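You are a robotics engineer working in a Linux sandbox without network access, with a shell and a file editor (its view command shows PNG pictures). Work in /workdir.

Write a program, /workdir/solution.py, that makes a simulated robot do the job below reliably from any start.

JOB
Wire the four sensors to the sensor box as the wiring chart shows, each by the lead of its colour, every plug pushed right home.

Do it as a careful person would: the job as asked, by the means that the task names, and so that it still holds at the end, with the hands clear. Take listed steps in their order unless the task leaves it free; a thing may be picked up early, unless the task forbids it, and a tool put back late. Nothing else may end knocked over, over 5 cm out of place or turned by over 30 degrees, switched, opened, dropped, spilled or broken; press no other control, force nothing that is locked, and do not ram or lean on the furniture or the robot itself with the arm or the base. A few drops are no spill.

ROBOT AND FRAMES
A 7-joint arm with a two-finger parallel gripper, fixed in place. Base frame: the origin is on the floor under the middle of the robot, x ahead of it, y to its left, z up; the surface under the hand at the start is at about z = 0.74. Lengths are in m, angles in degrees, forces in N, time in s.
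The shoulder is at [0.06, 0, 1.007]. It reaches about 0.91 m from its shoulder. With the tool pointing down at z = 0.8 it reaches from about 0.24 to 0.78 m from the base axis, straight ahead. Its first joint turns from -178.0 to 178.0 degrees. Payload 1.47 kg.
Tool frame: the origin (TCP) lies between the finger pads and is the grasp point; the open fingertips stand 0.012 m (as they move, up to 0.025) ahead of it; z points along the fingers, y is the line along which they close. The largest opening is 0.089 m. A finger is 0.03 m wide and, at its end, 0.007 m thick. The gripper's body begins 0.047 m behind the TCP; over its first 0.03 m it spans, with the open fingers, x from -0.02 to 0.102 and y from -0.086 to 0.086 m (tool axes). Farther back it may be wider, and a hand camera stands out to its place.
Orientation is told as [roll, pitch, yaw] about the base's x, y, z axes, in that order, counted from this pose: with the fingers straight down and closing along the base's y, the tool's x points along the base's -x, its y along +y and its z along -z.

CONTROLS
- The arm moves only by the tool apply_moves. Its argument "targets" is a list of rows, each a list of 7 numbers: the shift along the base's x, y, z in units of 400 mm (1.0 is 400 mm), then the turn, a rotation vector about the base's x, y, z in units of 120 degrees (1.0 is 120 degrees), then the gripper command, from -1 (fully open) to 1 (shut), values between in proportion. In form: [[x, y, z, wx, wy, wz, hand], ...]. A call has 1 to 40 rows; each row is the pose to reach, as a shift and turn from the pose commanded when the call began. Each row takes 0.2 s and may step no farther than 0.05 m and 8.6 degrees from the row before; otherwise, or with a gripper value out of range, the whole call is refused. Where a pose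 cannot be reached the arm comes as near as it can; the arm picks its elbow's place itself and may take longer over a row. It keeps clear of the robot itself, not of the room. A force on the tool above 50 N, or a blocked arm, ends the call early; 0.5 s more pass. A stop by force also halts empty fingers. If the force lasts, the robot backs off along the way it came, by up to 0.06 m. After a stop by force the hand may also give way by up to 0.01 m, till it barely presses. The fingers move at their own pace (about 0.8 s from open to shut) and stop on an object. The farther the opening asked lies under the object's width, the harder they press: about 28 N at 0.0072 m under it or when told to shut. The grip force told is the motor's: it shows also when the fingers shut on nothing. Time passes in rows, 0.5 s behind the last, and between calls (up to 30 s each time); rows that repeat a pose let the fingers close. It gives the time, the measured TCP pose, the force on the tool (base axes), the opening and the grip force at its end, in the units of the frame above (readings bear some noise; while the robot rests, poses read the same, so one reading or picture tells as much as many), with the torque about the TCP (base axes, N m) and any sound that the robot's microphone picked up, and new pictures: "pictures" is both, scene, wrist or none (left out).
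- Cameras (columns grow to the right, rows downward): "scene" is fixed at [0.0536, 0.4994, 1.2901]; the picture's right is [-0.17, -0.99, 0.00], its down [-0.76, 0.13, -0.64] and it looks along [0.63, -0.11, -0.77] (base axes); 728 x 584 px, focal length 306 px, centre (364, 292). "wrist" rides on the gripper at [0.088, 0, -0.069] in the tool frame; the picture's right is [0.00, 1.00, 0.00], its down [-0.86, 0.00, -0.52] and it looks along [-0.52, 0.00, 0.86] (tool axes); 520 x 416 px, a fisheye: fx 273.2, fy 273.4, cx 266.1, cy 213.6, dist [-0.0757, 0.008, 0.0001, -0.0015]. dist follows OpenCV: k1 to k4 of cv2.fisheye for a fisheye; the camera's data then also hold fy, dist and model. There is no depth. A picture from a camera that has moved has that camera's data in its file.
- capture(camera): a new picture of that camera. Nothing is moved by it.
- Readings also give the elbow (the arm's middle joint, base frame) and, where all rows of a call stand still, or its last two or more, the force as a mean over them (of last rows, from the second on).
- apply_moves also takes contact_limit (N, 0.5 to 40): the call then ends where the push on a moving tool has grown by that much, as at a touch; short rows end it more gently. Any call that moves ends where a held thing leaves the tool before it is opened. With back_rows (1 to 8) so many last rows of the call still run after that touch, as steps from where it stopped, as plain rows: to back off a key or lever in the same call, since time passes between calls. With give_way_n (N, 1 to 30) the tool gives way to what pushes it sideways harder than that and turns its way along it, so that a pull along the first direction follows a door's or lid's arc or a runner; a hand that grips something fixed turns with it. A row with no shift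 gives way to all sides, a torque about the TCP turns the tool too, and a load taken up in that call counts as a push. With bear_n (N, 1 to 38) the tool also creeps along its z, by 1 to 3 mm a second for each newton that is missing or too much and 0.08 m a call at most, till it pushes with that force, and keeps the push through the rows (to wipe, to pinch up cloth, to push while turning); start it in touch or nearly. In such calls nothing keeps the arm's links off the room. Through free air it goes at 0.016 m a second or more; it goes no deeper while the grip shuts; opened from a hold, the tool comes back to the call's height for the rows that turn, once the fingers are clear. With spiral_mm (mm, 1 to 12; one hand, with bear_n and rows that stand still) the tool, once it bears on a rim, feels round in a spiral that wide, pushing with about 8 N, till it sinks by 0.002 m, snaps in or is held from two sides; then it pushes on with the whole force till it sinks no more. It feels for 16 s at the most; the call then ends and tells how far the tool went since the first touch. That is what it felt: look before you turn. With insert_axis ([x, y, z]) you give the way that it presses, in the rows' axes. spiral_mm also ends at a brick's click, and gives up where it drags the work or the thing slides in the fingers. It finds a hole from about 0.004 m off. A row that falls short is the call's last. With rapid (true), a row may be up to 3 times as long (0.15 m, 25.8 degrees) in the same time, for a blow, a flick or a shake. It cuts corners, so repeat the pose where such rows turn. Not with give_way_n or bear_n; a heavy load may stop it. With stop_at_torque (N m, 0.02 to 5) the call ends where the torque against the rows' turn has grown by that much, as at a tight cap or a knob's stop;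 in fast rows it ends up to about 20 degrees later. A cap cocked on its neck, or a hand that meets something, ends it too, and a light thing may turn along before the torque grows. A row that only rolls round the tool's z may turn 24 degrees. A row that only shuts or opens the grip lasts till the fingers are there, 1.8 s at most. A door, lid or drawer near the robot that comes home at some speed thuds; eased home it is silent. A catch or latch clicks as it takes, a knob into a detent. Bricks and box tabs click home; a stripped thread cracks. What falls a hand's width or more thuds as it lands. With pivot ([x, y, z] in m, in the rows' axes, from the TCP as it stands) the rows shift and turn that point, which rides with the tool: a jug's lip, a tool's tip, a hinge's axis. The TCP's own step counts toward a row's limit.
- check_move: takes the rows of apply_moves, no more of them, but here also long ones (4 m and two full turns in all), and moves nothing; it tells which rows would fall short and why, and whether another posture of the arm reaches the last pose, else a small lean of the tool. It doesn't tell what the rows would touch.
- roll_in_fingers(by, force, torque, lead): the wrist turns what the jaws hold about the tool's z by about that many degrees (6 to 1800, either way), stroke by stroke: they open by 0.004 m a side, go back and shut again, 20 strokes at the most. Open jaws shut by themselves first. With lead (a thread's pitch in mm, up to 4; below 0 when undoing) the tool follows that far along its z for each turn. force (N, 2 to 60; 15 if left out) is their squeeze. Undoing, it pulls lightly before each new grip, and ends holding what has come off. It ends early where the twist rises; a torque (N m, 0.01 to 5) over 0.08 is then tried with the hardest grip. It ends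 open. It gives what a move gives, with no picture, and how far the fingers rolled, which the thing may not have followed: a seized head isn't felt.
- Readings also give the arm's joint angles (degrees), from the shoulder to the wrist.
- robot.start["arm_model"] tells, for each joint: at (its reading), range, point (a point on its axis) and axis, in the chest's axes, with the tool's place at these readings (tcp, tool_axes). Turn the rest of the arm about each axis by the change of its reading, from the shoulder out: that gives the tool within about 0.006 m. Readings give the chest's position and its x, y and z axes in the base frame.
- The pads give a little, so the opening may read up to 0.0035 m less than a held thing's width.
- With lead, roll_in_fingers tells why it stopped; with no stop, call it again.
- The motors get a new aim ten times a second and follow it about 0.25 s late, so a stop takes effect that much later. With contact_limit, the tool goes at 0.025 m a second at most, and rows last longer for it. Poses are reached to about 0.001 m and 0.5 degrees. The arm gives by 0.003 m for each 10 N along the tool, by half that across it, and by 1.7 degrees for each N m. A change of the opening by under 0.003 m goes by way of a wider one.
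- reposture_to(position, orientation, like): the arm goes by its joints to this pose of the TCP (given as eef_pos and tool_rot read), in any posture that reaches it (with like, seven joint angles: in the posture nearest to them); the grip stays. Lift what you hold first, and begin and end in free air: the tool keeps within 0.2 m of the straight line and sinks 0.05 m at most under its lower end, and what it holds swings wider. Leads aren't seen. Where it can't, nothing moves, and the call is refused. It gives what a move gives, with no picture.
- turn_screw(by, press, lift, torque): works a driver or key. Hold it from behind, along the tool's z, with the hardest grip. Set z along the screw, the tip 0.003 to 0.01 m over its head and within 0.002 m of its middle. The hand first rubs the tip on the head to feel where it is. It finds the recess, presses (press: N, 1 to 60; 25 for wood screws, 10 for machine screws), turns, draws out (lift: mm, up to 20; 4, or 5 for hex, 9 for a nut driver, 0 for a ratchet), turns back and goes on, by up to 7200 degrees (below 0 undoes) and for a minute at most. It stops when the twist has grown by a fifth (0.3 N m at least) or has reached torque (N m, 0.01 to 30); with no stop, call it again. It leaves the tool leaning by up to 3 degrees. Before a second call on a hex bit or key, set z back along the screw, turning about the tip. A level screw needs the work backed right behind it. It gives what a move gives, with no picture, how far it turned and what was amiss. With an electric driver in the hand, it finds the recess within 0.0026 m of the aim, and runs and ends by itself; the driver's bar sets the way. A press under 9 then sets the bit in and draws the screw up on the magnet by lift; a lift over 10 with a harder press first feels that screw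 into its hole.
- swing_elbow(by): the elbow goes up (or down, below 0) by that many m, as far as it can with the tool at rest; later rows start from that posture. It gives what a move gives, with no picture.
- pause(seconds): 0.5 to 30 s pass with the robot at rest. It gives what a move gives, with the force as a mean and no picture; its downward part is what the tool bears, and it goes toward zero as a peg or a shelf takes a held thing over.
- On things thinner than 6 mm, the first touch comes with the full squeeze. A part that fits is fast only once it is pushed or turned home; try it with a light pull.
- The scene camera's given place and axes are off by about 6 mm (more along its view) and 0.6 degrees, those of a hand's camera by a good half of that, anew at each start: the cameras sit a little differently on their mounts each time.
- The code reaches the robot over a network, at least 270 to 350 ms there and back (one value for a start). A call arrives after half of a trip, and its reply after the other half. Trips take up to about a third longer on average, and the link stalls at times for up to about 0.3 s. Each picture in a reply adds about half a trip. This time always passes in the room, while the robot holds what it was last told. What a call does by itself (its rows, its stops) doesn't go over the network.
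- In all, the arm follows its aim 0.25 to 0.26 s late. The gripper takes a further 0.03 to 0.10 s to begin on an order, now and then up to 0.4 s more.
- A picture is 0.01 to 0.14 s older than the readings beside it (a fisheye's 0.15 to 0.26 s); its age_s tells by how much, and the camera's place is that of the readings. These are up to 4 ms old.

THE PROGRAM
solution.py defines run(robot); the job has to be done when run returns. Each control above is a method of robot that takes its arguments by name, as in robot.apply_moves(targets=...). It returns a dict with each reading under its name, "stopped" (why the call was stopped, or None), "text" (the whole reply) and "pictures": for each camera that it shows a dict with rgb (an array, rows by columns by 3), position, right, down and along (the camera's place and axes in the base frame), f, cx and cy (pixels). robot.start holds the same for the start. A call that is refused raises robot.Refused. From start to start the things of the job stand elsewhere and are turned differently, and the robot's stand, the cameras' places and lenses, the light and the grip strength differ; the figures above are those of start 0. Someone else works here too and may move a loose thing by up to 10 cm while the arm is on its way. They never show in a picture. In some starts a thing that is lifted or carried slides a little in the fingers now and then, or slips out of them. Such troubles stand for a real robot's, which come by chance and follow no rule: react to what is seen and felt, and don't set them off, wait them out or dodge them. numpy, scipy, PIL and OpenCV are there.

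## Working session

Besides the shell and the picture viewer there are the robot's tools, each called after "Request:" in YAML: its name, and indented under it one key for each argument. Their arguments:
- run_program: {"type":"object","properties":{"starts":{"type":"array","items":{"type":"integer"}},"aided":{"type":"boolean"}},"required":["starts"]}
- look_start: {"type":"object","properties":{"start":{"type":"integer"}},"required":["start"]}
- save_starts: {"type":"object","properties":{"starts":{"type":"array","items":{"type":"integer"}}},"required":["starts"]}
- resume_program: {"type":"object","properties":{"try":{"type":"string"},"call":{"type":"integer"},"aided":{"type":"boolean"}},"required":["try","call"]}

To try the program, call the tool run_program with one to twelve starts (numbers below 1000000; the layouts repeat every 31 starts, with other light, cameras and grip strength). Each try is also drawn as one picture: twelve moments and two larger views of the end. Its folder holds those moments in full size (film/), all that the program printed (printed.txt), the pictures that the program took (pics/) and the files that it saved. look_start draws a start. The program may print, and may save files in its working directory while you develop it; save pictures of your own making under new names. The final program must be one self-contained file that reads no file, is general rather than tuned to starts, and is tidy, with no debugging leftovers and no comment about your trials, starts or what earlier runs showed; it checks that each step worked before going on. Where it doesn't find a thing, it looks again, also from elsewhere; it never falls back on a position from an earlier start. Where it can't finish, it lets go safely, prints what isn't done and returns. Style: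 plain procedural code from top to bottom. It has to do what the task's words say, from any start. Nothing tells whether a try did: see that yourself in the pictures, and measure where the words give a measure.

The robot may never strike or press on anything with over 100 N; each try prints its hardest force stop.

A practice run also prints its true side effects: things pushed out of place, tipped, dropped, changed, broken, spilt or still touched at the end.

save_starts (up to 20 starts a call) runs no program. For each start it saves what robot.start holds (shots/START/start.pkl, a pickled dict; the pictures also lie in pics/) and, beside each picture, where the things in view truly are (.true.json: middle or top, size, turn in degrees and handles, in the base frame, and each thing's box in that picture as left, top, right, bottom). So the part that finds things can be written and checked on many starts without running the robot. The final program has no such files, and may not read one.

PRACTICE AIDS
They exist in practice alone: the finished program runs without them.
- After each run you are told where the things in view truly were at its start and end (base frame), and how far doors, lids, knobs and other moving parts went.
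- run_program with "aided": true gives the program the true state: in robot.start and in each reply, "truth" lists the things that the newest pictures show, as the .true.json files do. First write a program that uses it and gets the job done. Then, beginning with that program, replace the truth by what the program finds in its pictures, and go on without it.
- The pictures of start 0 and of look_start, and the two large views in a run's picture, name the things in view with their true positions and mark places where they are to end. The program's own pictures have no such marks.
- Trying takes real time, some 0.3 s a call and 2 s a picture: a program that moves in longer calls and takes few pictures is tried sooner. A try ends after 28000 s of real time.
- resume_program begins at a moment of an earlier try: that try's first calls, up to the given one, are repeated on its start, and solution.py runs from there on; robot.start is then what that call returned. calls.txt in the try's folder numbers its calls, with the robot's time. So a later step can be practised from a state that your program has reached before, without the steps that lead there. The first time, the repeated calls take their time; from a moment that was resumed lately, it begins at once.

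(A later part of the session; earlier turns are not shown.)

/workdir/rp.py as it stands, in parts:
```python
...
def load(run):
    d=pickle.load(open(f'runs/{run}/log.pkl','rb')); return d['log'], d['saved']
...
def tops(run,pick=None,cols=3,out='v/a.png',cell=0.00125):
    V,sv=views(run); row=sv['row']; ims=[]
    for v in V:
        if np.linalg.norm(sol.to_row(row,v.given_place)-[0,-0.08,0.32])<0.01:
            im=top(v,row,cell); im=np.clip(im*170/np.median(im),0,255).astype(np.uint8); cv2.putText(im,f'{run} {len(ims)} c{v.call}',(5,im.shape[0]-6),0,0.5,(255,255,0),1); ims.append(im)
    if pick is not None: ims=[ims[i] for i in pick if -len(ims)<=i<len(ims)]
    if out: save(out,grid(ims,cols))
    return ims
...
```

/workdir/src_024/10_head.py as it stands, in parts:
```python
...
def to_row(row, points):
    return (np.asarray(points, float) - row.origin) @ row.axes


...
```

```bash
cd /workdir && cat src/60_plan.py
```

```text
# ---------------------------------------------------------- choosing grips

def plug_skin(tip, axis):
    """Points on a plug's surface."""
    side = unit(np.cross(axis, UP))
    angles = np.arange(5)[:, None] * np.pi / 4
    ring = np.cos(angles) * side + np.sin(angles) * np.cross(side, axis)
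    return np.concatenate([tip - back * axis + ring * (BODY_RADIUS if NOSE_END < back < BODY_END else NOSE_RADIUS)
                           for back in np.arange(0, PLUG_END, 0.004)])


def fixed_points(job):
    """Points on the devices and on the plugs that sit in them."""
    parts = [plug_skin(seated_tip(job, socket), job.row.axes[:, 1]) for socket in job.plugged]
    for low, high in DEVICE_BLOCKS:
        spans = [np.linspace(a, b, int((b - a) / 0.005) + 2) for a, b in zip(low, high)]
        points = np.stack(np.meshgrid(*spans), -1).reshape(-1, 3)
        parts.append(from_row(job.row, points[block_distance(points, low, high) > -1e-6]))
    return np.concatenate(parts)


def clearances(points, place, axes, opening):
    """How far each point is from the hand at this pose."""
    local = (points - place) @ axes
    return np.min([block_distance(local, *block) for block in hand_blocks(opening)], axis=0)


def crowding(points, place, axes, opening):
    """How much of these loose things the fingers would land on or shut on."""
    local = (points - place) @ axes
    between = ((-FINGER_HALF_WIDTH, -opening / 2, -0.047), (FINGER_HALF_WIDTH, opening / 2, FINGER_END))
    gaps = np.minimum(clearances(points, place, axes, opening), block_distance(local, *between))
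    return float(np.clip(1 - gaps / 0.002, 0, 1).sum())


def lies_flat(job, plug):
    return plug.middle[2] - job.row.origin[2] < LYING_HEIGHT + 0.0018 and abs(plug.axis[2]) < 0.16


def grip_pose(plug, lean, turn=0, roll=0):
    """The tool's pose for gripping a plug's body, with the camera over its nose."""
    pitch = np.degrees(np.arcsin(plug.axis[2]))
    axes = hand_axes(heading_of(plug.axis) + turn, lean + pitch, roll)
    along, up = lean_axes(lean)
    under = GRIP_UNDER - 0.002 * bool(roll)
    middle = [-FINGER_HALF_WIDTH, 0, FINGER_END] + under * up + (GRIP_BACK - BODY_MIDDLE) * along
    return plug.middle - axes @ middle, axes


def lean_axes(lean):
    """A level plug's axis and the upward direction, in the frame of a hand that leans so much."""
    sin, cos = np.sin(np.radians(lean)), np.cos(np.radians(lean))
    return np.array([cos, 0, sin]), np.array([sin, 0, -cos])


def levelled(job, plug):
    """The plug, set exactly on the bench if it lies about flat."""
    if not lies_flat(job, plug):
        return plug
    middle, axis = np.array([*plug.middle[:2], job.row.origin[2] + LYING_HEIGHT]), level(heading_of(plug.axis))
    return SimpleNamespace(**{**vars(plug), "middle": middle, "axis": axis, "tip": middle + BODY_MIDDLE * axis})


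def loose_points(scene, plug):
    """Points on the other loose plugs, and points on the cables apart from this plug."""
    skins = [plug_skin(other.tip, other.axis) for other in scene.plugs if other is not plug]
    own = scene.cables[plug.colour]
    back = np.clip((plug.tip - own) @ plug.axis, 0, PLUG_END + 0.015)
    cables = [own[np.linalg.norm(own - plug.tip + back[:, None] * plug.axis, axis=1) > 0.016]]
    cables += [points for colour, points in scene.cables.items() if colour != plug.colour]
    return np.reshape(skins, (-1, 3)), np.concatenate(cables)


def failed_near(job, point):
    """How many grips have failed at about this point."""
    return sum(np.linalg.norm(point - spot) < 0.015 for spot in job.missed)


def wrist_reaches(place, axes):
    return abs(wrap(heading_of(axes[:, 0]) - heading_of(place))) < 169


def near_to(points, middle, radius):
    return points[np.linalg.norm(points - middle, axis=1) < radius]


def plan_grip(job, scene, plug):
    """The cheapest way to grip a plug, or None where the hand has no room."""
    fixed = near_to(fixed_points(job), plug.middle, 0.2)
    plugs, cables = (near_to(points, plug.middle, 0.1) for points in loose_points(scene, plug))
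    grips = []
    for lean, turn, roll in itertools.product((20, 30), (0, -12, 12), (0, -12, 12)):
        opening = WORK_OPENING + 0.003 * bool(turn)
        place, axes = grip_pose(levelled(job, plug), lean, turn, roll)
        cost = (0.6 * crowding(plugs, place, axes, opening) + 0.15 * crowding(cables, place, axes, opening)
                + abs(turn) / 8 + abs(roll) / 5 + (lean - 20) / 10 + 5 * failed_near(job, plug.middle))
        if cost < 6.5 and wrist_reaches(place, axes):
            grips.append(SimpleNamespace(kind="plug", colour=plug.colour, plug=plug, place=place, axes=axes, lean=lean,
                                         turn=turn, roll=roll, opening=opening, cost=cost))
    return next((grip for grip in sorted(grips, key=lambda grip: grip.cost)
                 if clearances(fixed, grip.place, grip.axes, grip.opening).min(initial=1) > 0.003), None)


def seated_socket(job, colour):
    """A socket that holds a plug of this lead, or None."""
    return next((socket for socket, plugged in job.plugged.items() if plugged == colour), None)


def tether(job, colour):
    """Where the cable leaves the lead's plug that is in, or None."""
    socket = seated_socket(job, colour)
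    return None if socket is None else seated_tip(job, socket) - PLUG_END * job.row.axes[:, 1]


def trace_cable(points, plug):
    """The cable's course from a plug on, and the length of cable up to each point of it."""
    path, way = [plug.tip - PLUG_END * plug.axis], unit(-plug.axis[:2])
    for _ in range(50):
        offsets = points - path[-1]
        far = np.linalg.norm(offsets[:, :2], axis=1) + 1e-9
        straight = offsets[:, :2] @ way / far
        for reach, cone in ((0.012, 0.6), (0.024, 0.85), (0.04, 0.93)):
            ahead = (far > 0.005) & (far < reach) & (straight > cone) & (np.abs(offsets[:, 2]) < 0.008 + far)
            if ahead.sum() > 1:
                break
        else:
            break
        path.append(np.average(points[ahead], axis=0, weights=np.exp(8 * straight[ahead])))
        way = unit(0.4 * way + 0.6 * unit((path[-1] - path[-2])[:2]))
    return np.array(path), np.cumsum(np.linalg.norm(np.diff(path, axis=0, prepend=path[:1]), axis=1))


def socket_for(job, scene, plug):
    """The socket for this plug, such that the bend in the lead does not have to turn over."""
    left, right = sorted(job.wiring[plug.colour])
    if left in job.plugged or right in job.plugged:
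        return right if left in job.plugged else left
    path, length = trace_cable(scene.cables[plug.colour], plug)
    bend = wrap(np.diff([heading_of(step) for step in np.diff(path[(length > 0.1) & (length < 0.3)], axis=0)])).sum()
    if abs(bend) < 90:
        others = [other.middle for other in scene.plugs if other.colour == plug.colour and other is not plug]
        bend = np.cross(others[0] - plug.middle, plug.axis)[2] if others else 0
    return right if bend < 0 else left


def slide_free(scene, plug):
    """The shortest slide along its axis that leaves no other cable across a plug or its stiff tail, or None."""
    others = np.concatenate([points for colour, points in scene.cables.items() if colour != plug.colour])
    axis = level(heading_of(plug.axis))
    backs = ((plug.tip - others) @ axis)[np.abs((others - plug.tip) @ np.cross(axis, UP)) < 0.008]
    for slide in sorted(np.arange(-8, 13) * 0.005, key=abs):
        if np.sum((backs + slide > -0.005) & (backs + slide < STIFF_END)) < 2:
            return slide * axis
    return None


def plan_cable_grip(job, scene, colour):
    """Where to take a lead by its cable, as near as may be to a loose plug; None where nowhere."""
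    points, anchor = scene.cables[colour], tether(job, colour)
    plugs = [plug for plug in scene.plugs if plug.colour == colour]
    from_plug, owners = np.full(len(points), 0.25), np.full(len(points), None)
    for plug in plugs:
        path, length = trace_cable(points, plug)
        gaps = cdist(points, path)
        along = np.where(gaps.min(1) < 0.008, length[gaps.argmin(1)], np.inf)
        owners[along < from_plug] = plug
        from_plug = np.minimum(from_plug, along)
    if anchor is not None:
        from_plug[(from_plug > 0.13) | (np.linalg.norm(points - anchor, axis=1) < 0.06)] = np.inf
    fixed, grips = fixed_points(job), []
    loose = np.concatenate([np.zeros((0, 3))] + [plug_skin(plug.tip, plug.axis) for plug in scene.plugs]
                           + [cable for other, cable in scene.cables.items() if other != colour])
    for index in np.argsort(from_plug)[:np.isfinite(from_plug).sum():2]:
        section = near_to(points, points[index], 0.016)
        middle = section.mean(0)
        _, spread, ways = np.linalg.svd(section - middle)
        if (len(section) < 7 or np.ptp(section @ ways[0]) < 0.02 or spread[1] > 0.35 * spread[0]
                or abs(ways[0, 2]) > 0.45):
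            continue
        beside = points[np.linalg.norm(np.cross(points - middle, ways[0]), axis=1) > 0.007]
        near = near_to(np.concatenate([loose, beside]), middle, 0.08)
        place = middle + (FINGER_END + max(0.0005 - to_row(job.row, middle)[2], -0.007)) * UP
        for way in (ways[0], -ways[0]):
            axes = hand_axes(heading_of(way), 0)
            room = clearances(near_to(fixed, middle, 0.2), place, axes, CABLE_OPENING).min(initial=1)
            if room > 0.004 and wrist_reaches(place, axes):
                cost = (0.5 * crowding(near, place, axes, CABLE_OPENING) + 40 * abs(from_plug[index] - 0.03)
                        + abs(wrap(heading_of(way) - job.row.heading)) / 180 + 10 * failed_near(job, middle))
                grips.append(SimpleNamespace(kind="cable", colour=colour, plug=owners[index], middle=middle,
                                             place=place, axes=axes, from_plug=from_plug[index], cost=cost))
    return min(grips, key=lambda grip: grip.cost, default=None)


def room_for_plug(job, scene, colour, middles, way):
    """How clear of the other leads a plug would lie at these places, all in row coordinates."""
    seated = [seated_tip(job, socket) - back * job.row.axes[:, 1] for socket in job.plugged for back in (0.025, 0.05)]
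    others = to_row(job.row, np.concatenate(
        [points for other, points in scene.cables.items() if other != colour]
        + [plug_skin(plug.tip, plug.axis)[::5] for plug in scene.plugs if plug.colour != colour]
        + [np.reshape([*seated, *job.missed, job.row.origin], (-1, 3))]))
    gaps = [cdist((middles + along * way)[:, :2], others[:, :2]) - 0.4 * others[:, 2] for along in (-0.02, 0, 0.02)]
    return np.minimum(np.min(gaps, axis=(0, 2)), 0.04)


def plan_landing(job, scene, colour, socket):
    """Where the hanging plug is to land when the other goes into this socket, and where the lead's bend will lie."""
    side = 1 if socket == min(job.wiring[colour]) else -1
    slides, landings = np.linspace(-0.05, 0.05, 11), []
    bends = np.column_stack([SOCKET_PLACES[socket] + slides, np.full(11, -0.235), np.zeros(11)])
    for angle in range(30, 61, 5):
        way = level(90 - side * angle)
        tips = bends + HALF_LEAD * way
        score = (room_for_plug(job, scene, colour, tips - BODY_MIDDLE * way, way) - 0.08 * np.abs(slides)
                 - abs(angle - 45) / 5000 - np.maximum(np.abs(tips[:, 0]) - 0.27, 0))
        best = score.argmax()
        landings.append(SimpleNamespace(tip=tips[best], bend=bends[best], score=score[best]))
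    return max(landings, key=lambda landing: landing.score)


def overstretch(job, colour, holds, from_plug):
    """By how much a lead, held so far from its loose plug, would be too short to reach these places in the row."""
    anchor = tether(job, colour)
    if anchor is None:
        return 0
    return np.maximum(np.linalg.norm(from_row(job.row, holds) - anchor, axis=1) + 0.08 + from_plug - CABLE_LENGTH, 0)


def free_place(job, scene, colour, held, middle, axis, from_plug):
    """The shortest move and turn of a lead, held at this point, that leaves its plug lying clear."""
    held, middle, axis = to_row(job.row, held), to_row(job.row, middle), axis @ job.row.axes
    spots = plane_points([-0.25, -0.085, 0], [0.01, 0, 0], [0, -0.01, 0], 53, 12).reshape(-1, 3)
    moves = []
    for turn in (0, 25, -25, 50, -50):
        spin = Rotation.from_euler("z", turn, degrees=True)
        way, holds = level(heading_of(axis) + turn), spots + spin.apply(held - middle) * [1, 1, 0]
        travel = (holds - held) * [1, 1, 0]
        score = room_for_plug(job, scene, colour, spots, way)
        score -= 0.05 * np.linalg.norm(travel, axis=1) + abs(turn) / 15000
        score -= np.maximum(block_distance(holds, (-0.29, -0.21, -1), (0.30, -0.07, 1)), 0)
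        if tether(job, colour) is None:
            score -= 0.3 * np.maximum(block_distance(spots - HALF_LEAD * way, (-0.31, -0.23, -1), (0.33, 0, 1)), 0)
            score -= 0.05 * np.maximum(-travel @ axis, 0)
        else:
            score -= overstretch(job, colour, holds, from_plug) + abs(wrap(heading_of(way) - 90)) / 30000
        moves.append((score.max(), job.row.axes @ travel[score.argmax()], turn))
    return max(moves, key=lambda move: move[0])[1:]


def drag_place(job, scene, grip):
    """Where to draw a held cable so that the plug that trails behind it comes to lie clear."""
    trailing = scene.cables[grip.colour].mean(0) if grip.plug is None else grip.plug.middle
    held, trailing = to_row(job.row, [grip.middle, trailing]) * [1, 1, 0]
    spots = plane_points([-0.335, -0.11, 0], [0.01, 0, 0], [0, -0.01, 0], 67, 8).reshape(-1, 3)
    ways, reach = unit(trailing - spots), grip.from_plug + PLUG_END - BODY_MIDDLE
    score = room_for_plug(job, scene, grip.colour, spots + reach * ways, ways)
    score -= 0.05 * np.linalg.norm(spots - held, axis=1) + 0.1 * np.maximum((spots - held) @ unit(trailing - held), 0)
    score -= np.maximum(reach + 0.04 - np.linalg.norm(trailing - spots, axis=1), 0)
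    score -= overstretch(job, grip.colour, spots, grip.from_plug)
    return from_row(job.row, spots[score.argmax()])


def lead_points(scene, colour):
    """Points along a lead's cable and its loose plugs."""
    backs = np.arange(0.002, PLUG_END, 0.003)[:, None]
    return np.concatenate([scene.cables[colour]]
                          + [plug.tip - backs * plug.axis for plug in scene.plugs if plug.colour == colour])


def overlap(job, lead, other):
    """Whether another lead holds this one down, and how likely the two are hooked into each other.

    Of two that lie as much over as under each other, the outer one counts as on top.
    """
    below, above = np.nonzero(cdist(lead[:, :2], other[:, :2]) < 0.008)
    if len(above) == 0:
        return False, 0.0
    over = np.clip(other[above, 2] - lead[below, 2], -0.005, 0.005).sum() / (len(above) + 10)
    outer = np.sign((lead.mean(0) - other.mean(0)) @ job.row.axes[:, 1])
    return over > -0.0008 * outer, float(np.clip(1.5 - abs(over) / 0.002, 0.3, 1))


def wired_course(job, colour):
    """Where a lead's cable will lie once both its plugs are in, in the plane of the bench."""
    left, right = np.sort(SOCKET_PLACES[list(job.wiring[colour])])
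    half, share = (right - left) / 2, np.linspace(-1, 1, 81)
    depth = 0.92 * np.sqrt(max(CABLE_LENGTH ** 2 / 4 - half ** 2, 0)) * np.sqrt(1 - np.abs(share))
    return from_row(job.row, np.column_stack([left + half + half * share, -0.044 - depth, 0 * share]))[:, :2]


def grip_loss(grips, cover):
    """How much worse the best of a lead's grips gets once cables lie over these points of the bench."""
    after = [grip.cost for grip in grips if cdist(cover, grip.plug.middle[None, :2]).min() > 0.025]
    return min(after, default=10) - min((grip.cost for grip in grips), default=0)


def order_costs(job, points, grips):
    """For each loose lead, how much the others will be in each other's way if it is wired first.

    A lead that is drawn out from under a wired one could drag a lead that is hooked into it off the bench.
    """
    wired = [colour for colour in LEADS if colour not in grips]
    courses = {colour: wired_course(job, colour) for colour in LEADS}
    crosses = {(a, b): cdist(courses[a], points[b][:, :2]).min() < 0.01 for a in LEADS for b in points}
    overlaps = {(a, b): overlap(job, points[a], points[b]) for a, b in itertools.permutations(points, 2)}
    costs = dict.fromkeys(points, np.inf)
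    for order in filter(None, itertools.permutations(points)):
        cost = 0
        for k, colour in enumerate(order):
            loops = [courses[earlier] for earlier in order[:k] if crosses[earlier, colour]]
            cost += (len(loops) + sum(crosses[other, colour] for other in wired)) ** 2
            cost += grip_loss(grips[colour], np.concatenate(loops)) if loops else 0
            for pinned, hooked in (overlaps[colour, later] for later in order[k + 1:]):
                cost += 40 * pinned + 50 * hooked * bool(loops)
        costs[order[0]] = min(costs[order[0]], cost)
    return costs


def choose_grip(job, scene):
    """The next step: a grip on a plug or on a cable, or laying a half-done lead afresh; None if there is none."""
    count = {colour: list(job.plugged.values()).count(colour) for colour in LEADS}
    grips = {colour: list(filter(None, (plan_grip(job, scene, plug) for plug in scene.plugs if plug.colour == colour)))
             for colour in LEADS if count[colour] < 2}
    loose = {colour: lead_points(scene, colour) for colour in grips if count[colour] == 0}
    ranks = order_costs(job, {colour: points for colour, points in loose.items() if len(points)}, grips)
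    ranks = {colour: cost - min(ranks.values()) for colour, cost in ranks.items()}
    ranks.update({colour: -20 for colour in grips if count[colour] == 1})
    ranked = []
    for colour, rank in ranks.items():
        rank += 1.5 * job.setbacks[colour]
        if count[colour]:
            ranked.append((rank + 14, SimpleNamespace(kind="afresh", colour=colour)))
        for grip in grips[colour]:
            grip.socket, grip.landing, grip.slide = socket_for(job, scene, grip.plug), None, None
            cost = 0.5 * grip.cost
            if count[colour] == 0:
                grip.landing, grip.slide = plan_landing(job, scene, colour, grip.socket), slide_free(scene, grip.plug)
                cost += 4 - 100 * grip.landing.score + 3 * (grip.slide is None)
            ranked.append((rank + cost, grip))
        cable = None if grips[colour] else plan_cable_grip(job, scene, colour)
        if cable is not None:
            ranked.append((rank + 7 + 0.5 * cable.cost + 2 * job.moves[colour], cable))
    return min(ranked, key=lambda entry: entry[0], default=(0, None))[1]
```

```bash
cd /workdir && cat src/70_act.py
```

```text
# --------------------------------------------------- gripping and plugging

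def see_nose(view, tip, axis):
    """The tip of the plug in the fingers, or None."""
    side = unit(np.cross(axis, view.place - tip))
    slides = np.arange(-0.010, 0.0251, 0.0005)

    def brightness(spots):
        points = np.array([tip + (slides[:, None] + a / 1000) * axis + b / 1000 * side for a, b in spots])
        return sample(np.minimum(view.bright, 0.6), project(view, points)).mean(0)

    contrast = (brightness([(2, -2), (2, 2), (-2, -6.5), (-2, 6.5), (-5, -6.5), (-5, 6.5)])
                - brightness([(-1.5, -2), (-1.5, 2), (-5, -2.5), (-5, 2.5)]))
    if contrast.max() < 0.17:
        return None
    tip = tip + slides[contrast.argmax()] * axis
    for _ in range(2):
        points, outward, of_nose = plug_outline(view, tip, axis)
        pixels, normals, found = find_edges(view, "green", tip, axis, 0.002)
        here = project(view, points)
        pixels_per_mm = ((project(view, points + 0.001 * outward) - here) * normals).sum(1)
        misses = ((pixels - here) * normals).sum(1) / pixels_per_mm
        groups = [misses[found & of_nose & (outward @ way > 0.9)] / 1000 for way in (axis, side, -side)]
        if min(len(group) for group in groups) == 0:
            return None
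        ahead, right, left = (np.median(group) for group in groups)
        tip = tip + ahead * axis + (right - left) / 2 * side
    return tip


def measure_tip(job, held):
    """Update the held plug's tip from the last picture; whether its nose was seen."""
    view = colour_view(job, latest_view(job))
    view.free = np.ones_like(view.seen)
    tip = see_nose(view, view.tool_place + view.tool_axes @ (held.tip * [1, 0, 1]),
                   view.tool_axes @ lean_axes(held.lean)[0])
    if tip is not None:
        held.tip = (tip - view.tool_place) @ view.tool_axes
    return tip is not None


def let_go(job, opening=WORK_OPENING):
    """Open the fingers and rise clear of the devices."""
    set_opening(job, opening, rows=4)
    place, axes = tool_pose(job)
    shift(job, -0.012 * axes[:, 2], step=0.006, hold=0, contact_limit=8)
    shift(job, (job.row.origin[2] + 0.17 - place[2]) * UP)


def pick_up(job, scene, grip):
    """Grip a plug; gives how it sits in the fingers, or None with the hand empty."""
    plug = levelled(job, grip.plug)
    place, axes = grip_pose(plug, grip.lean, grip.turn, grip.roll)
    go_by_joints(job, place + 0.15 * UP, axes)
    job.opening = grip.opening
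    move(job, [(place + 0.06 * UP, axes)], hold=3, pictures="wrist")
    view = mark_free(job, colour_view(job, latest_view(job)))
    plug = levelled(job, fit_plug([*scene.views, view], plug.colour, plug.tip, plug.axis))
    plug = levelled(job, fit_plug([view], plug.colour, plug.tip, plug.axis, firmness=100))
    if plug.score < 0.5 or np.linalg.norm(plug.middle - grip.plug.middle) > 0.005:
        print("   hover", round(plug.score, 2), ((plug.middle - grip.plug.middle) * 1000).round(1))  # dev
        shift(job, 0.09 * UP)
        return None
    if not close_on_plug(job, *grip_pose(plug, grip.lean, grip.turn, grip.roll), pictures="wrist"):
        let_go(job, grip.opening)
        return None
    place, axes = tool_pose(job)
    centred = (plug.middle - place) @ axes * [1, 0, 1]
    held = SimpleNamespace(colour=plug.colour, lean=grip.lean, tip=centred + BODY_MIDDLE * lean_axes(grip.lean)[0])
    measure_tip(job, held)
    return held


def come_down(job, place, axes, limit):
    """Come down along the fingers to a pose; False where something is in the way."""
    settle(job, place - 0.04 * axes[:, 2], axes, within=0.0015)
    if move(job, [(place - 0.015 * axes[:, 2], axes)], step=0.005, contact_limit=limit):
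        move(job, [(place, axes)], step=0.005, contact_limit=limit)
    if tool_pose(job)[0][2] - place[2] > 0.004: print("   short", round(tool_pose(job)[0][2] - place[2], 4))  # dev
    return tool_pose(job)[0][2] - place[2] < 0.004


def close_on_plug(job, place, axes, limit=4, **options):
    """Come down to a pose and shut the fingers; whether they then hold a plug."""
    if not come_down(job, place, axes, limit):
        return False
    set_opening(job, 0.0, rows=5, **options)
    if not holds_plug(job): print("   width", job.reading["gripper_width"])  # dev
    return holds_plug(job)


def holds_plug(job):
    return job.opening == 0 and 0.012 < job.reading["gripper_width"] < 0.0172


def holding_pose(held, tip, heading):
    """The tool's pose that puts the held plug's tip here, level and pointing this way."""
    axes = hand_axes(heading, held.lean)
    return tip - axes @ held.tip, axes


def hand_attitude(job):
    """The heading and the lean of the hand."""
    axes = tool_pose(job)[1]
    return heading_of(axes[:, 0]), np.degrees(np.arcsin(axes[2, 0]))


def carry(job, goal, heading, lean, height):
    """Lift what is held over the other leads and bring the hand to a place; False where something holds it back."""
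    place, axes = tool_pose(job)
    start_heading, start_lean = hand_attitude(job)
    turn = turn_between(start_heading, heading, place)
    poses = [(place + min(job.row.origin[2] + height - place[2], 0.05) * UP, axes)]
    for share, turned in ((0.1, 0), (0.25, 0.1), (0.5, 0.4), (0.75, 0.7), (1, 1)):
        between = place + job.row.axes @ ((goal - place) @ job.row.axes * [share, min(2 * share, 1), 0])
        between[2] = job.row.origin[2] + height
        poses.append((between, hand_axes(start_heading + turned * turn, start_lean + turned * (lean - start_lean))))
    return move(job, [*poses, (goal, hand_axes(heading, lean))], step=0.025, contact_limit=PULL_LIMIT)


def carry_hanging(job, held, landing, goal):
    """Lift the whole lead clear, land its other plug, and lay the cable on the way to the goal."""
    place, axes = tool_pose(job)
    heading, lean = hand_attitude(job)
    turn, across = turn_between(heading, job.row.heading, place), to_row(job.row, place)[0]
    over = landing.tip + [0, HANG_BEHIND + 0.01 * min(job.setbacks[held.colour], 4), 0]
    stations = [((across, -0.11, 0.28), 0, lean), ((across, -0.11, 0.38), 0.5, 30), ((across, -0.11, 0.54), 1, 45),
                ((*over[:2], 0.54), 1, 45), ((*over[:2], 0.43), 1, 40),
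                (((over[0] + landing.bend[0]) / 2, -0.12, 0.31), 1, 30), ((landing.bend[0], -0.15, 0.20), 1, held.lean)]
    poses = [(from_row(job.row, spot), hand_axes(heading + share * turn, tilt)) for spot, share, tilt in stations]
    return move(job, [(place + 0.06 * UP, axes), *poses, goal], step=0.025, contact_limit=PULL_LIMIT)


def put_down(job):
    """Lower what the fingers hold till it rests, and let go."""
    place, axes = tool_pose(job)
    lowest = (place + axes @ [-FINGER_HALF_WIDTH, 0, FINGER_END])[2]
    shift(job, (job.row.origin[2] + 0.004 - lowest) * UP, step=0.005, contact_limit=3)
    let_go(job)


def move_aside(job, scene, colour, middle, axis, from_plug):
    """Put the held lead down so that its plug lies clear; the fingers hold it so far from that plug."""
    place, (heading, lean) = tool_pose(job)[0], hand_attitude(job)
    travel, turn = free_place(job, scene, colour, place, middle, axis, from_plug)
    print("   aside", (travel @ job.row.axes * 1000).round(), turn)  # dev
    height = min(0.08 + 1.2 * from_plug, 0.2 if tether(job, colour) is None else 0.14)
    spot = (place + travel) * [1, 1, 0] + job.row.origin[2] * UP
    hover = spot + from_plug * level(heading_of(axis) + turn) + height * UP
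    if carry(job, hover, heading + turn, lean, height):
        move(job, [(spot + 0.06 * UP, hand_axes(heading + turn, lean))], step=0.025, contact_limit=PULL_LIMIT)
    else: print("   held back")  # dev
    put_down(job)


def lay_out(job, scene, grip):
    """Take a lead by its cable and lay it so that its plug can be gripped.

    Far from the plug it is only drawn along low over the bench, since lifted plugs could swing over the edge.
    """
    go_by_joints(job, grip.place + 0.15 * UP, grip.axes)
    job.opening = CABLE_OPENING
    settle(job, grip.place + 0.05 * UP, grip.axes, within=0.001)
    if not move(job, [(grip.place, grip.axes)], step=0.005, contact_limit=3):
        shift(job, 0.0005 * UP)
    set_opening(job, 0.0, rows=5)
    if not 0.0008 < job.reading["gripper_width"] < 0.007:
        print("   cable width", job.reading["gripper_width"], round((tool_pose(job)[0] - grip.place)[2] * 1000, 1))  # dev
        job.missed.append(grip.middle)
        let_go(job)
    elif grip.from_plug < 0.1:
        move_aside(job, scene, grip.colour, grip.plug.middle, grip.plug.axis, grip.from_plug)
    else:
        print("   drag to", (to_row(job.row, drag_place(job, scene, grip)) * 1000).round())  # dev
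        carry(job, drag_place(job, scene, grip) + 0.075 * UP, *hand_attitude(job), 0.075)
        if job.reading["stopped"]: print("   held back")  # dev
        put_down(job)


def tip_offset(job, held, socket):
    """Where the held plug's tip is from a socket's mouth, in row coordinates."""
    place, axes = tool_pose(job)
    return (place + axes @ held.tip - job.sockets[socket]) @ job.row.axes


def measure_in_hand(job, held, socket):
    """Measure the held plug's tip anew, trying against other backgrounds where it doesn't stand out."""
    for aside in ((0, 0, 0), (0.02, -0.015, 0.01), (-0.02, -0.03, 0.01)):
        pose = holding_pose(held, job.sockets[socket] + job.row.axes @ (STAND_OFF + aside), job.row.heading)
        move(job, [pose], step=0.01, hold=3, pictures="wrist")
        before = held.tip  # dev
        if measure_tip(job, held):
            if np.linalg.norm(held.tip - before) > 0.003 or any(aside): print("   nose", aside, ((held.tip - before) * 1000).round(1))  # dev
            return
    print("   no nose", job.reading["gripper_width"])  # dev


def find_hole(job, held, socket):
    """Try the nose on the socket, from the middle outward; gives the line on which it went in, or None."""
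    ahead = job.row.axes[:, 1]
    for across, up in PECKS:
        tip = job.sockets[socket] + job.row.axes @ [across, -3.5, up] / 1000
        settle(job, *holding_pose(held, tip, job.row.heading))
        shift(job, 0.010 * ahead, step=0.001, contact_limit=7)
        if tip_offset(job, held, socket)[1] > 0.0018:
            if (across, up) != PECKS[0]: print("   peck", across, up)  # dev
            return np.array([across, 0, up]) / 1000
        shift(job, -0.004 * ahead)
    print("   no hole", (tip_offset(job, held, socket) * 1000).round(1))  # dev
    return None


def unload(job):
    """Give way to the force on the tool."""
    for _ in range(2):
        shift(job, 0.0003 * force_on_tool(job), hold=2)


def push_home(job, held, socket, line):
    """Push the plug along this line, yielding to the sides, harder than it takes to slide in, and note the depth."""
    ahead, hard = job.row.axes[:, 1], 0
    job.snapped = False
    for _ in range(12):
        aside = 0.0003 * force_on_tool(job) @ job.row.axes - 0.4 * (tip_offset(job, held, socket) - line)
        shift(job, job.row.axes @ [aside[0], 0.0025, aside[2]], step=0.001, hold=2)
        job.depths[socket] = tip_offset(job, held, socket)[1]
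        hard += -force_on_tool(job) @ ahead > HOME_FORCE
        if hard > (0 if job.snapped or job.depths[socket] > DEEP_ENOUGH else 2):
            break
    unload(job)


def resists_pull(job):
    """Whether the held plug stays where it is under a light pull."""
    stuck = not shift(job, -0.005 * job.row.axes[:, 1], step=0.0005, contact_limit=4)
    unload(job)
    return stuck and holds_plug(job)


def plug_in(job, held, socket, landing):
    """Take the held plug to its socket and push it home; False with the plug still loose."""
    ahead, mouth = job.row.axes[:, 1], job.sockets[socket]
    goal = holding_pose(held, mouth + job.row.axes @ STAND_OFF, job.row.heading)
    if landing is None:
        arrived = carry(job, goal[0], job.row.heading, held.lean, 0.12)
    else:
        arrived = carry_hanging(job, held, landing, goal)
    if not (arrived and holds_plug(job)):
        print("   carry stopped", str(job.reading["stopped"])[:50], (to_row(job.row, tool_pose(job)[0]) * 1000).round())  # dev
        return False
    measure_in_hand(job, held, socket)
    move(job, [holding_pose(held, mouth - 0.008 * ahead, job.row.heading)], step=0.01, contact_limit=6)
    line = find_hole(job, held, socket)
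    if line is not None:
        push_home(job, held, socket, line)
        if not job.snapped: print("   no snap", job.depths[socket])  # dev
        if job.snapped or (job.depths[socket] > DEEP_ENOUGH and resists_pull(job)):
            return True
    shift(job, -0.03 * ahead, step=0.003)
    return False


def hover_over(job, place, axes, opening):
    """Bring the open hand over a pose at a socket."""
    job.opening = opening
    if np.linalg.norm(tool_pose(job)[0] - place) > 0.2:
        go_by_joints(job, place + 0.13 * UP, axes)
    move(job, [(place + 0.07 * UP, axes)])


def press_again(job, socket):
    """Push a plug home by the back of its body, astride its cable, or note that the socket is empty after all."""
    ahead = job.row.axes[:, 1]
    held = SimpleNamespace(lean=20, tip=[FINGER_HALF_WIDTH, 0, FINGER_END] + BODY_END * lean_axes(20)[0])
    place, axes = holding_pose(held, job.sockets[socket] - 0.001 * (ahead + UP), job.row.heading)
    job.presses[socket] += 1
    hover_over(job, place, axes, CABLE_OPENING)
    if come_down(job, place, axes, limit=5):
        job.opening = PUSH_OPENING
        settle(job, place, axes)
        if shift(job, (SEATED_DEPTH + 0.008) * ahead, step=0.002, contact_limit=4):
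            print("   empty", socket)  # dev
            del job.plugged[socket]
        else:
            first = tip_offset(job, held, socket)  # dev
            push_home(job, held, socket, -0.001 * UP)
            if abs(job.depths[socket] - first[1]) > 0.0015: print("   press", socket, (first * 1000).round(1), round(job.depths[socket] * 1000, 1), job.snapped)  # dev
        shift(job, -0.003 * ahead)
    let_go(job, CABLE_OPENING)


def pull_out(job, socket):
    """Unplug a plug and keep hold of it; None with the hand empty."""
    ahead, tip = job.row.axes[:, 1], seated_tip(job, socket)
    place, axes = grip_pose(SimpleNamespace(middle=tip - BODY_MIDDLE * ahead, axis=ahead), 20)
    held = SimpleNamespace(colour=job.plugged[socket], lean=20, tip=(tip - place) @ axes)
    hover_over(job, place, axes, WORK_OPENING)
    if close_on_plug(job, place, axes, limit=8):
        shift(job, -0.035 * ahead, step=0.002, contact_limit=30)
        print("   pulled", (tip_offset(job, held, socket) * 1000).round(1), job.reading["gripper_width"])  # dev
        if tip_offset(job, held, socket)[1] < -0.005 and holds_plug(job):
            del job.plugged[socket]
            return held
    let_go(job)
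    return None
```

```bash
cd /workdir && cat src/90_run.py; cat rp.py
```

```text
# ----------------------------------------------------------------- the job

def named(sockets):
    return ", ".join(SOCKET_NAMES[socket] for socket in sorted(sockets))


def fit_held_plug(job, scene, held, socket, landing):
    """Plug in the held plug; where that fails, put it down again."""
    if plug_in(job, held, socket, landing):
        job.plugged[socket] = held.colour
        job.missed.clear()
        let_go(job)
        if not job.snapped:
            press_again(job, socket)
        return
    job.setbacks[held.colour] += 1
    if job.reading["gripper_width"] < 0.002:
        let_go(job)
        return
    place, axes = tool_pose(job)
    axis = axes @ lean_axes(held.lean)[0]
    move_aside(job, scene, held.colour, place + axes @ held.tip - BODY_MIDDLE * axis, axis, 0.0)


def work_on(job, scene, grip):
    """Take one step: lay a lead out, plug in a loose plug, or lay a half-done lead afresh."""
    if grip.kind == "cable":
        print("cable", grip.colour, (to_row(job.row, grip.middle) * 1000).round(), round(grip.from_plug, 3), round(grip.cost, 1))  # dev
        job.moves[grip.colour] += 1
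        lay_out(job, scene, grip)
    elif grip.kind == "plug":
        print(grip.colour, SOCKET_NAMES[grip.socket], (to_row(job.row, grip.plug.tip) * 1000).round(), round(wrap(heading_of(grip.plug.axis) - job.row.heading)), round(grip.cost, 1), 'R' * bool(grip.roll))  # dev
        held = pick_up(job, scene, grip)
        if held is None:
            job.missed.append(grip.plug.middle)
            return
        if np.any(grip.slide):
            shift(job, grip.slide + 0.002 * UP, step=0.005, contact_limit=3)
            print("   slide", round(grip.slide @ grip.plug.axis * 1000), "stopped" * bool(job.reading["stopped"]))  # dev
        if grip.slide is None and grip.landing is not None: print("   snagged")  # dev
        fit_held_plug(job, scene, held, grip.socket, grip.landing)
    else:
        print("afresh", grip.colour)  # dev
        job.moves[grip.colour] = 0
        job.setbacks[grip.colour] += 2
        job.missed += [plug.middle for plug in scene.plugs if plug.colour == grip.colour]
        socket = seated_socket(job, grip.colour)
        held = pull_out(job, socket)
        if held is not None:
            fit_held_plug(job, scene, held, socket, plan_landing(job, scene, grip.colour, socket))


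def wire_up(job):
    """Look, take the best step, and look again, till every plug is in and has been pressed home once more."""
    fruitless = 0
    for _ in range(ROUNDS):
        print(_, end=" ")  # dev
        scene = look_over_bench(job, ELSEWHERE[fruitless])
        all_in = len(job.plugged) == len(SOCKET_PLACES)
        doubtful = [socket for socket in job.plugged if socket in scene.doubtful or job.depths[socket] < DEEP_ENOUGH]
        to_press = [socket for socket in sorted(job.plugged) if job.presses[socket] < all_in + (socket in doubtful)]
        if to_press:
            print("press", to_press, [(s, job.seat[s], round(job.depths[s], 4)) for s in doubtful])  # dev
            for socket in to_press:
                press_again(job, socket)
            continue
        if all_in and doubtful:
            raise GiveUp(f"the plugs in {named(doubtful)} were pressed, but don't look or feel right home")
        if all_in:
            return
        grip = choose_grip(job, scene)
        if grip is not None:
            fruitless = 0
            job.presses.clear()
            work_on(job, scene, grip)
        elif fruitless + 1 < len(ELSEWHERE):
            print("nothing to grip")  # dev
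            fruitless += 1
            job.missed.clear()
        else:
            raise GiveUp("no loose lead was found where it can be gripped")
    raise GiveUp("too many steps failed")


def withdraw(job):
    """Put down what the fingers may hold, and rise clear."""
    try:
        if job.opening == 0:
            put_down(job)
        shift(job, max(BENCH_Z + 0.22 - tool_pose(job)[0][2], 0) * UP)
    except job.robot.Refused as refusal:
        print(f"The hand could not be withdrawn: {refusal}")


def run(robot):
    job = SimpleNamespace(robot=robot, reading=robot.start, opening=FULL_OPENING, snapped=False, mount=np.zeros(6),
                          plugged={}, depths={}, missed=[], presses=Counter(), setbacks=Counter(), moves=Counter())
    job.seat = {}  # dev
    try:
        find_row(job)
        views = survey_sockets(job)
        job.robot.saved = dict(row=job.row, mount=job.mount, sockets=job.sockets)  # dev
        job.wiring = find_wiring(job, views[0])
        wire_up(job)
    except (GiveUp, robot.Refused) as reason:
        withdraw(job)
        empty = set(range(len(SOCKET_NAMES))) - set(job.plugged)
        print(f"Not finished: {reason}. Without a plug: {named(empty) or 'no socket'}.")
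        return
    print("All four sensors are wired to the box.")
    print([float(job.seat[s][0]) for s in range(8)], [round(float(job.depths.get(s, 0)) * 1000, 1) for s in range(8)])  # dev
import pickle, numpy as np, cv2, importlib
from types import SimpleNamespace
import sol
from dev import save, grid
def load(run):
    d=pickle.load(open(f'runs/{run}/log.pkl','rb')); return d['log'], d['saved']
def views(run, mount=None):
    log,saved=load(run); out=[]; last=None
    for i,(n,kw,r) in enumerate(log):
        if 'eef_pos' in r: last=r
        if 'wrist' in (r.get('pictures') or {}):
            job=SimpleNamespace(reading={**last,**r},mount=saved['mount'] if mount is None else mount)
            v=sol.latest_view(job); v.call=i; out.append(v)
    return out,saved
def top(view,row,cell=0.00125,z=0.005):
    g=sol.plane_points(sol.from_row(row,[-0.33,0.04,z]),cell*row.axes[:,0],-cell*row.axes[:,1],int(0.68/cell),int(0.35/cell))
    return sol.sample(view.rgb,sol.project(view,g))
def tops(run,pick=None,cols=3,out='v/a.png',cell=0.00125):
    V,sv=views(run); row=sv['row']; ims=[]
    for v in V:
        if np.linalg.norm(sol.to_row(row,v.given_place)-[0,-0.08,0.32])<0.01:
            im=top(v,row,cell); im=np.clip(im*170/np.median(im),0,255).astype(np.uint8); cv2.putText(im,f'{run} {len(ims)} c{v.call}',(5,im.shape[0]-6),0,0.5,(255,255,0),1); ims.append(im)
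    if pick is not None: ims=[ims[i] for i in pick if -len(ims)<=i<len(ims)]
    if out: save(out,grid(ims,cols))
    return ims
def draw_cloud(row,cables,plugs=(),cell=0.00125):
    im=np.full((int(0.35/cell),int(0.68/cell),3),255,np.uint8); h=im.copy()
    for c,P in cables.items():
        for p in sol.to_row(row,P):
            q=(int((p[0]+0.33)/cell),int((0.04-p[1])/cell))
            cv2.circle(im,q,1,sol.LEADS[c][0],-1)
            col=cv2.applyColorMap(np.uint8([[min(255,max(0,p[2]/0.05*255))]]),cv2.COLORMAP_JET)[0,0][::-1]
            cv2.circle(h,q,1,tuple(int(x) for x in col),-1)
    for pl in plugs:
        a,b=[(int((p[0]+0.33)/cell),int((0.04-p[1])/cell)) for p in sol.to_row(row,[pl.tip-0.054*pl.axis,pl.tip])]
        cv2.arrowedLine(im,a,b,(0,0,0),1)
    return im,h
WIRING={'green': (0, 4), 'yellow': (1, 2), 'purple': (6, 5), 'orange': (7, 3)}
OWNER={s:c for c,ss in WIRING.items() for s in ss}
def scenes(run,pick=None):
    V,sv=views(run); row=sv['row']; n=-1
    for i,v in enumerate(V):
        if np.linalg.norm(sol.to_row(row,v.given_place)-[0,-0.08,0.32])<0.01:
            n+=1
            if pick is not None and n not in pick: continue
            job=SimpleNamespace(row=row,bench_rgb=None,sockets=sv['sockets'],plugged=dict(OWNER),seat={},missed=[],wiring=WIRING,moves=dict.fromkeys(sol.LEADS,0),setbacks=dict.fromkeys(sol.LEADS,0))
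            vs=[sol.colour_view(job,w) for w in V[i-1:i+2]]
            job.plugged={s:c for s,c in OWNER.items() if sol.is_seated(job,vs,s)}
            vs=[sol.mark_free(job,w) for w in vs]
            plugs=[p for c in sol.LEADS for p in sol.find_plugs(job,vs,c)]
            yield n,job,SimpleNamespace(views=vs,plugs=plugs,cables={c:sol.find_cable(job,vs,c,plugs) for c in sol.LEADS})
def desc(job,p): return f"{p.colour} {(sol.to_row(job.row,p.middle)*1000).round()} h{round(sol.wrap(sol.heading_of(p.axis)-job.row.heading))} p{round(np.degrees(np.arcsin(p.axis[2])))} sc{p.score:.2f}"
```

```bash
cd /workdir && cat runs/024_start114/printed.txt && cat runs/024_start102/printed.txt && python3 -c "
import rp,sol,numpy as np
np.set_printoptions(legacy='1.25',suppress=True)
log,sv=rp.load('024_start102')
for i,(n,kw,r) in enumerate(log):
    if r.get('stopped') and 'touch' not in str(r['stopped'])[:200] : print(i,n,{k:v for k,v in kw.items() if k!='targets'},str(r['stopped'])[:120],(sol.to_row(sv['row'],r['eef_pos'])*1000).round())
"; python3 -c "
import rp
rp.tops('024_start114',pick=[4,5,6,7,8,9],cols=3)"
```

```text
0 green DOOR [  78. -116.    7.] 92 0.0 
   slide -10 
1 green BOX 3 [-15. -88.   6.] -39 0.0 
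2 purple BOX 4 [ -88. -158.    7.] -97 0.0 
   slide 5 
3 purple AIR [219. -80.   7.] -34 0.0 
4 yellow BOX 1 [  -4. -124.    7.] 94 0.0 
   snagged
5 yellow FLOW [-273.  -96.    3.] -15 0.0 
6 cable orange [-175. -106.    5.] 0.061 2.9
   aside [ 92. -96.   0.] 0
7 cable orange [ -79. -228.    8.] 0.034 0.2
   aside [-122.   53.    0.] 50
8 orange BOX 2 [-274. -120.    7.] 46 0.0 
   carry stopped stopped in row 18: the force on the tool changed b [-249. -108.  395.]
   aside [  5. -49.   0.] 50
9 nothing to grip
10 nothing to grip
11 nothing to grip
12 nothing to grip
13 Not finished: no loose lead was found where it can be gripped. Without a plug: BOX 2, TRAY.
cpu 94
0 green DOOR [  8. -86.   7.] 79 0.0 
1 green BOX 3 [  6. -93.   7.] -56 0.0 
2 orange TRAY [-104. -105.    6.] -107 0.0 
3 orange BOX 2 [154. -44.  10.] 23 0.0 
4 yellow BOX 1 [  40. -155.    7.] 138 0.4 
   slide -15 
5 yellow FLOW [-160.  -46.    7.] 22 1.0 
6 purple AIR [   7. -193.    6.] -90 0.0 
7 purple BOX 4 [  39. -127.    7.] 48 6.5 R
   width 0.0033
8 purple BOX 4 [ 16. -56.   7.] 39 0.1 
   carry stopped stopped in row 4: the force on the tool changed by [ 39. -85.  80.]
   aside [53. -2.  0.] 0
9 purple BOX 4 [ 69. -58.   7.] 34 0.0 
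10 press [0, 1, 2, 3, 4, 5, 6, 7] []
11 All four sensors are wired to the box.
[-0.4, -0.1, -0.4, -0.4, -0.9, 0.6, 0.5, -0.2] [11.4, 11.4, 11.2, 11.3, 10.8, 11.4, 11.4, 11.1]
cpu 83
46 apply_moves {'pictures': 'none', 'contact_limit': 4} stopped in row 5: the force on the tool changed by as much as was asked; the commanded pose now lies on the row's line,  [ -24. -113.   29.]
53 apply_moves {'contact_limit': 7} stopped in row 11: the force on the tool changed by as much as was asked; the commanded pose now lies on the row's line, [ 20. -32.  62.]
113 apply_moves {'contact_limit': 7} stopped in row 11: the force on the tool changed by as much as was asked; the commanded pose now lies on the row's line, [-22. -34.  62.]
145 apply_moves {'contact_limit': 7} stopped in row 10: the force on the tool changed by as much as was asked; the commanded pose now lies on the row's line, [-64. -33.  62.]
195 apply_moves {'pictures': 'none', 'contact_limit': 4} stopped in row 5: the force on the tool changed by as much as was asked; the commanded pose now lies on the row's line,  [ -28. -193.   29.]
225 apply_moves {'pictures': 'none', 'contact_limit': 4} stopped in row 4: the force on the tool changed by as much as was asked; the commanded pose now lies on the row's line,  [  75. -152.   32.]
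226 apply_moves {'pictures': 'wrist'} stopped in row 1: the force on the tool passed its limit at 50 N (the readings are from after the stop); the commanded p [  76. -150.   39.]
241 apply_moves {'pictures': 'none', 'contact_limit': 4} stopped in row 4: the force on the tool changed by as much as was asked; the commanded pose now lies on the row's line,  [ 39. -85.  80.]
244 apply_moves {'contact_limit': 3} stopped in row 7: the force on the tool changed by as much as was asked; the commanded pose now lies on the row's line,  [ 93. -89.  34.]
257 apply_moves {'pictures': 'none', 'contact_limit': 4} stopped in row 5: the force on the tool changed by as much as was asked; the commanded pose now lies on the row's line,  [ 88. -89.  29.]
264 apply_moves {'contact_limit': 7} stopped in row 10: the force on the tool changed by as much as was asked; the commanded pose now lies on the row's line, [ 63. -33.  62.]
289 apply_moves {'contact_limit': 4} stopped in row 8: the force on the tool changed by as much as was asked; the commanded pose now lies on the row's line,  [-235.  -56.   56.]
306 apply_moves {'contact_limit': 4} stopped in row 9: the force on the tool changed by as much as was asked; the commanded pose now lies on the row's line,  [-151.  -56.   55.]
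325 apply_moves {'contact_limit': 4} stopped in row 8: the force on the tool changed by as much as was asked; the commanded pose now lies on the row's line,  [-63. -56.  55.]
344 apply_moves {'contact_limit': 4} stopped in row 9: the force on the tool changed by as much as was asked; the commanded pose now lies on the row's line,  [-21. -56.  55.]
364 apply_moves {'contact_limit': 4} stopped in row 8: the force on the tool changed by as much as was asked; the commanded pose now lies on the row's line,  [ 21. -57.  55.]
383 apply_moves {'contact_limit': 4} stopped in row 9: the force on the tool changed by as much as was asked; the commanded pose now lies on the row's line,  [ 63. -56.  55.]
403 apply_moves {'contact_limit': 4} stopped in row 9: the force on the tool changed by as much as was asked; the commanded pose now lies on the row's line,  [149. -56.  55.]
419 apply_moves {'contact_limit': 4} stopped in row 8: the force on the tool changed by as much as was asked; the commanded pose now lies on the row's line,  [235. -56.  56.]
```

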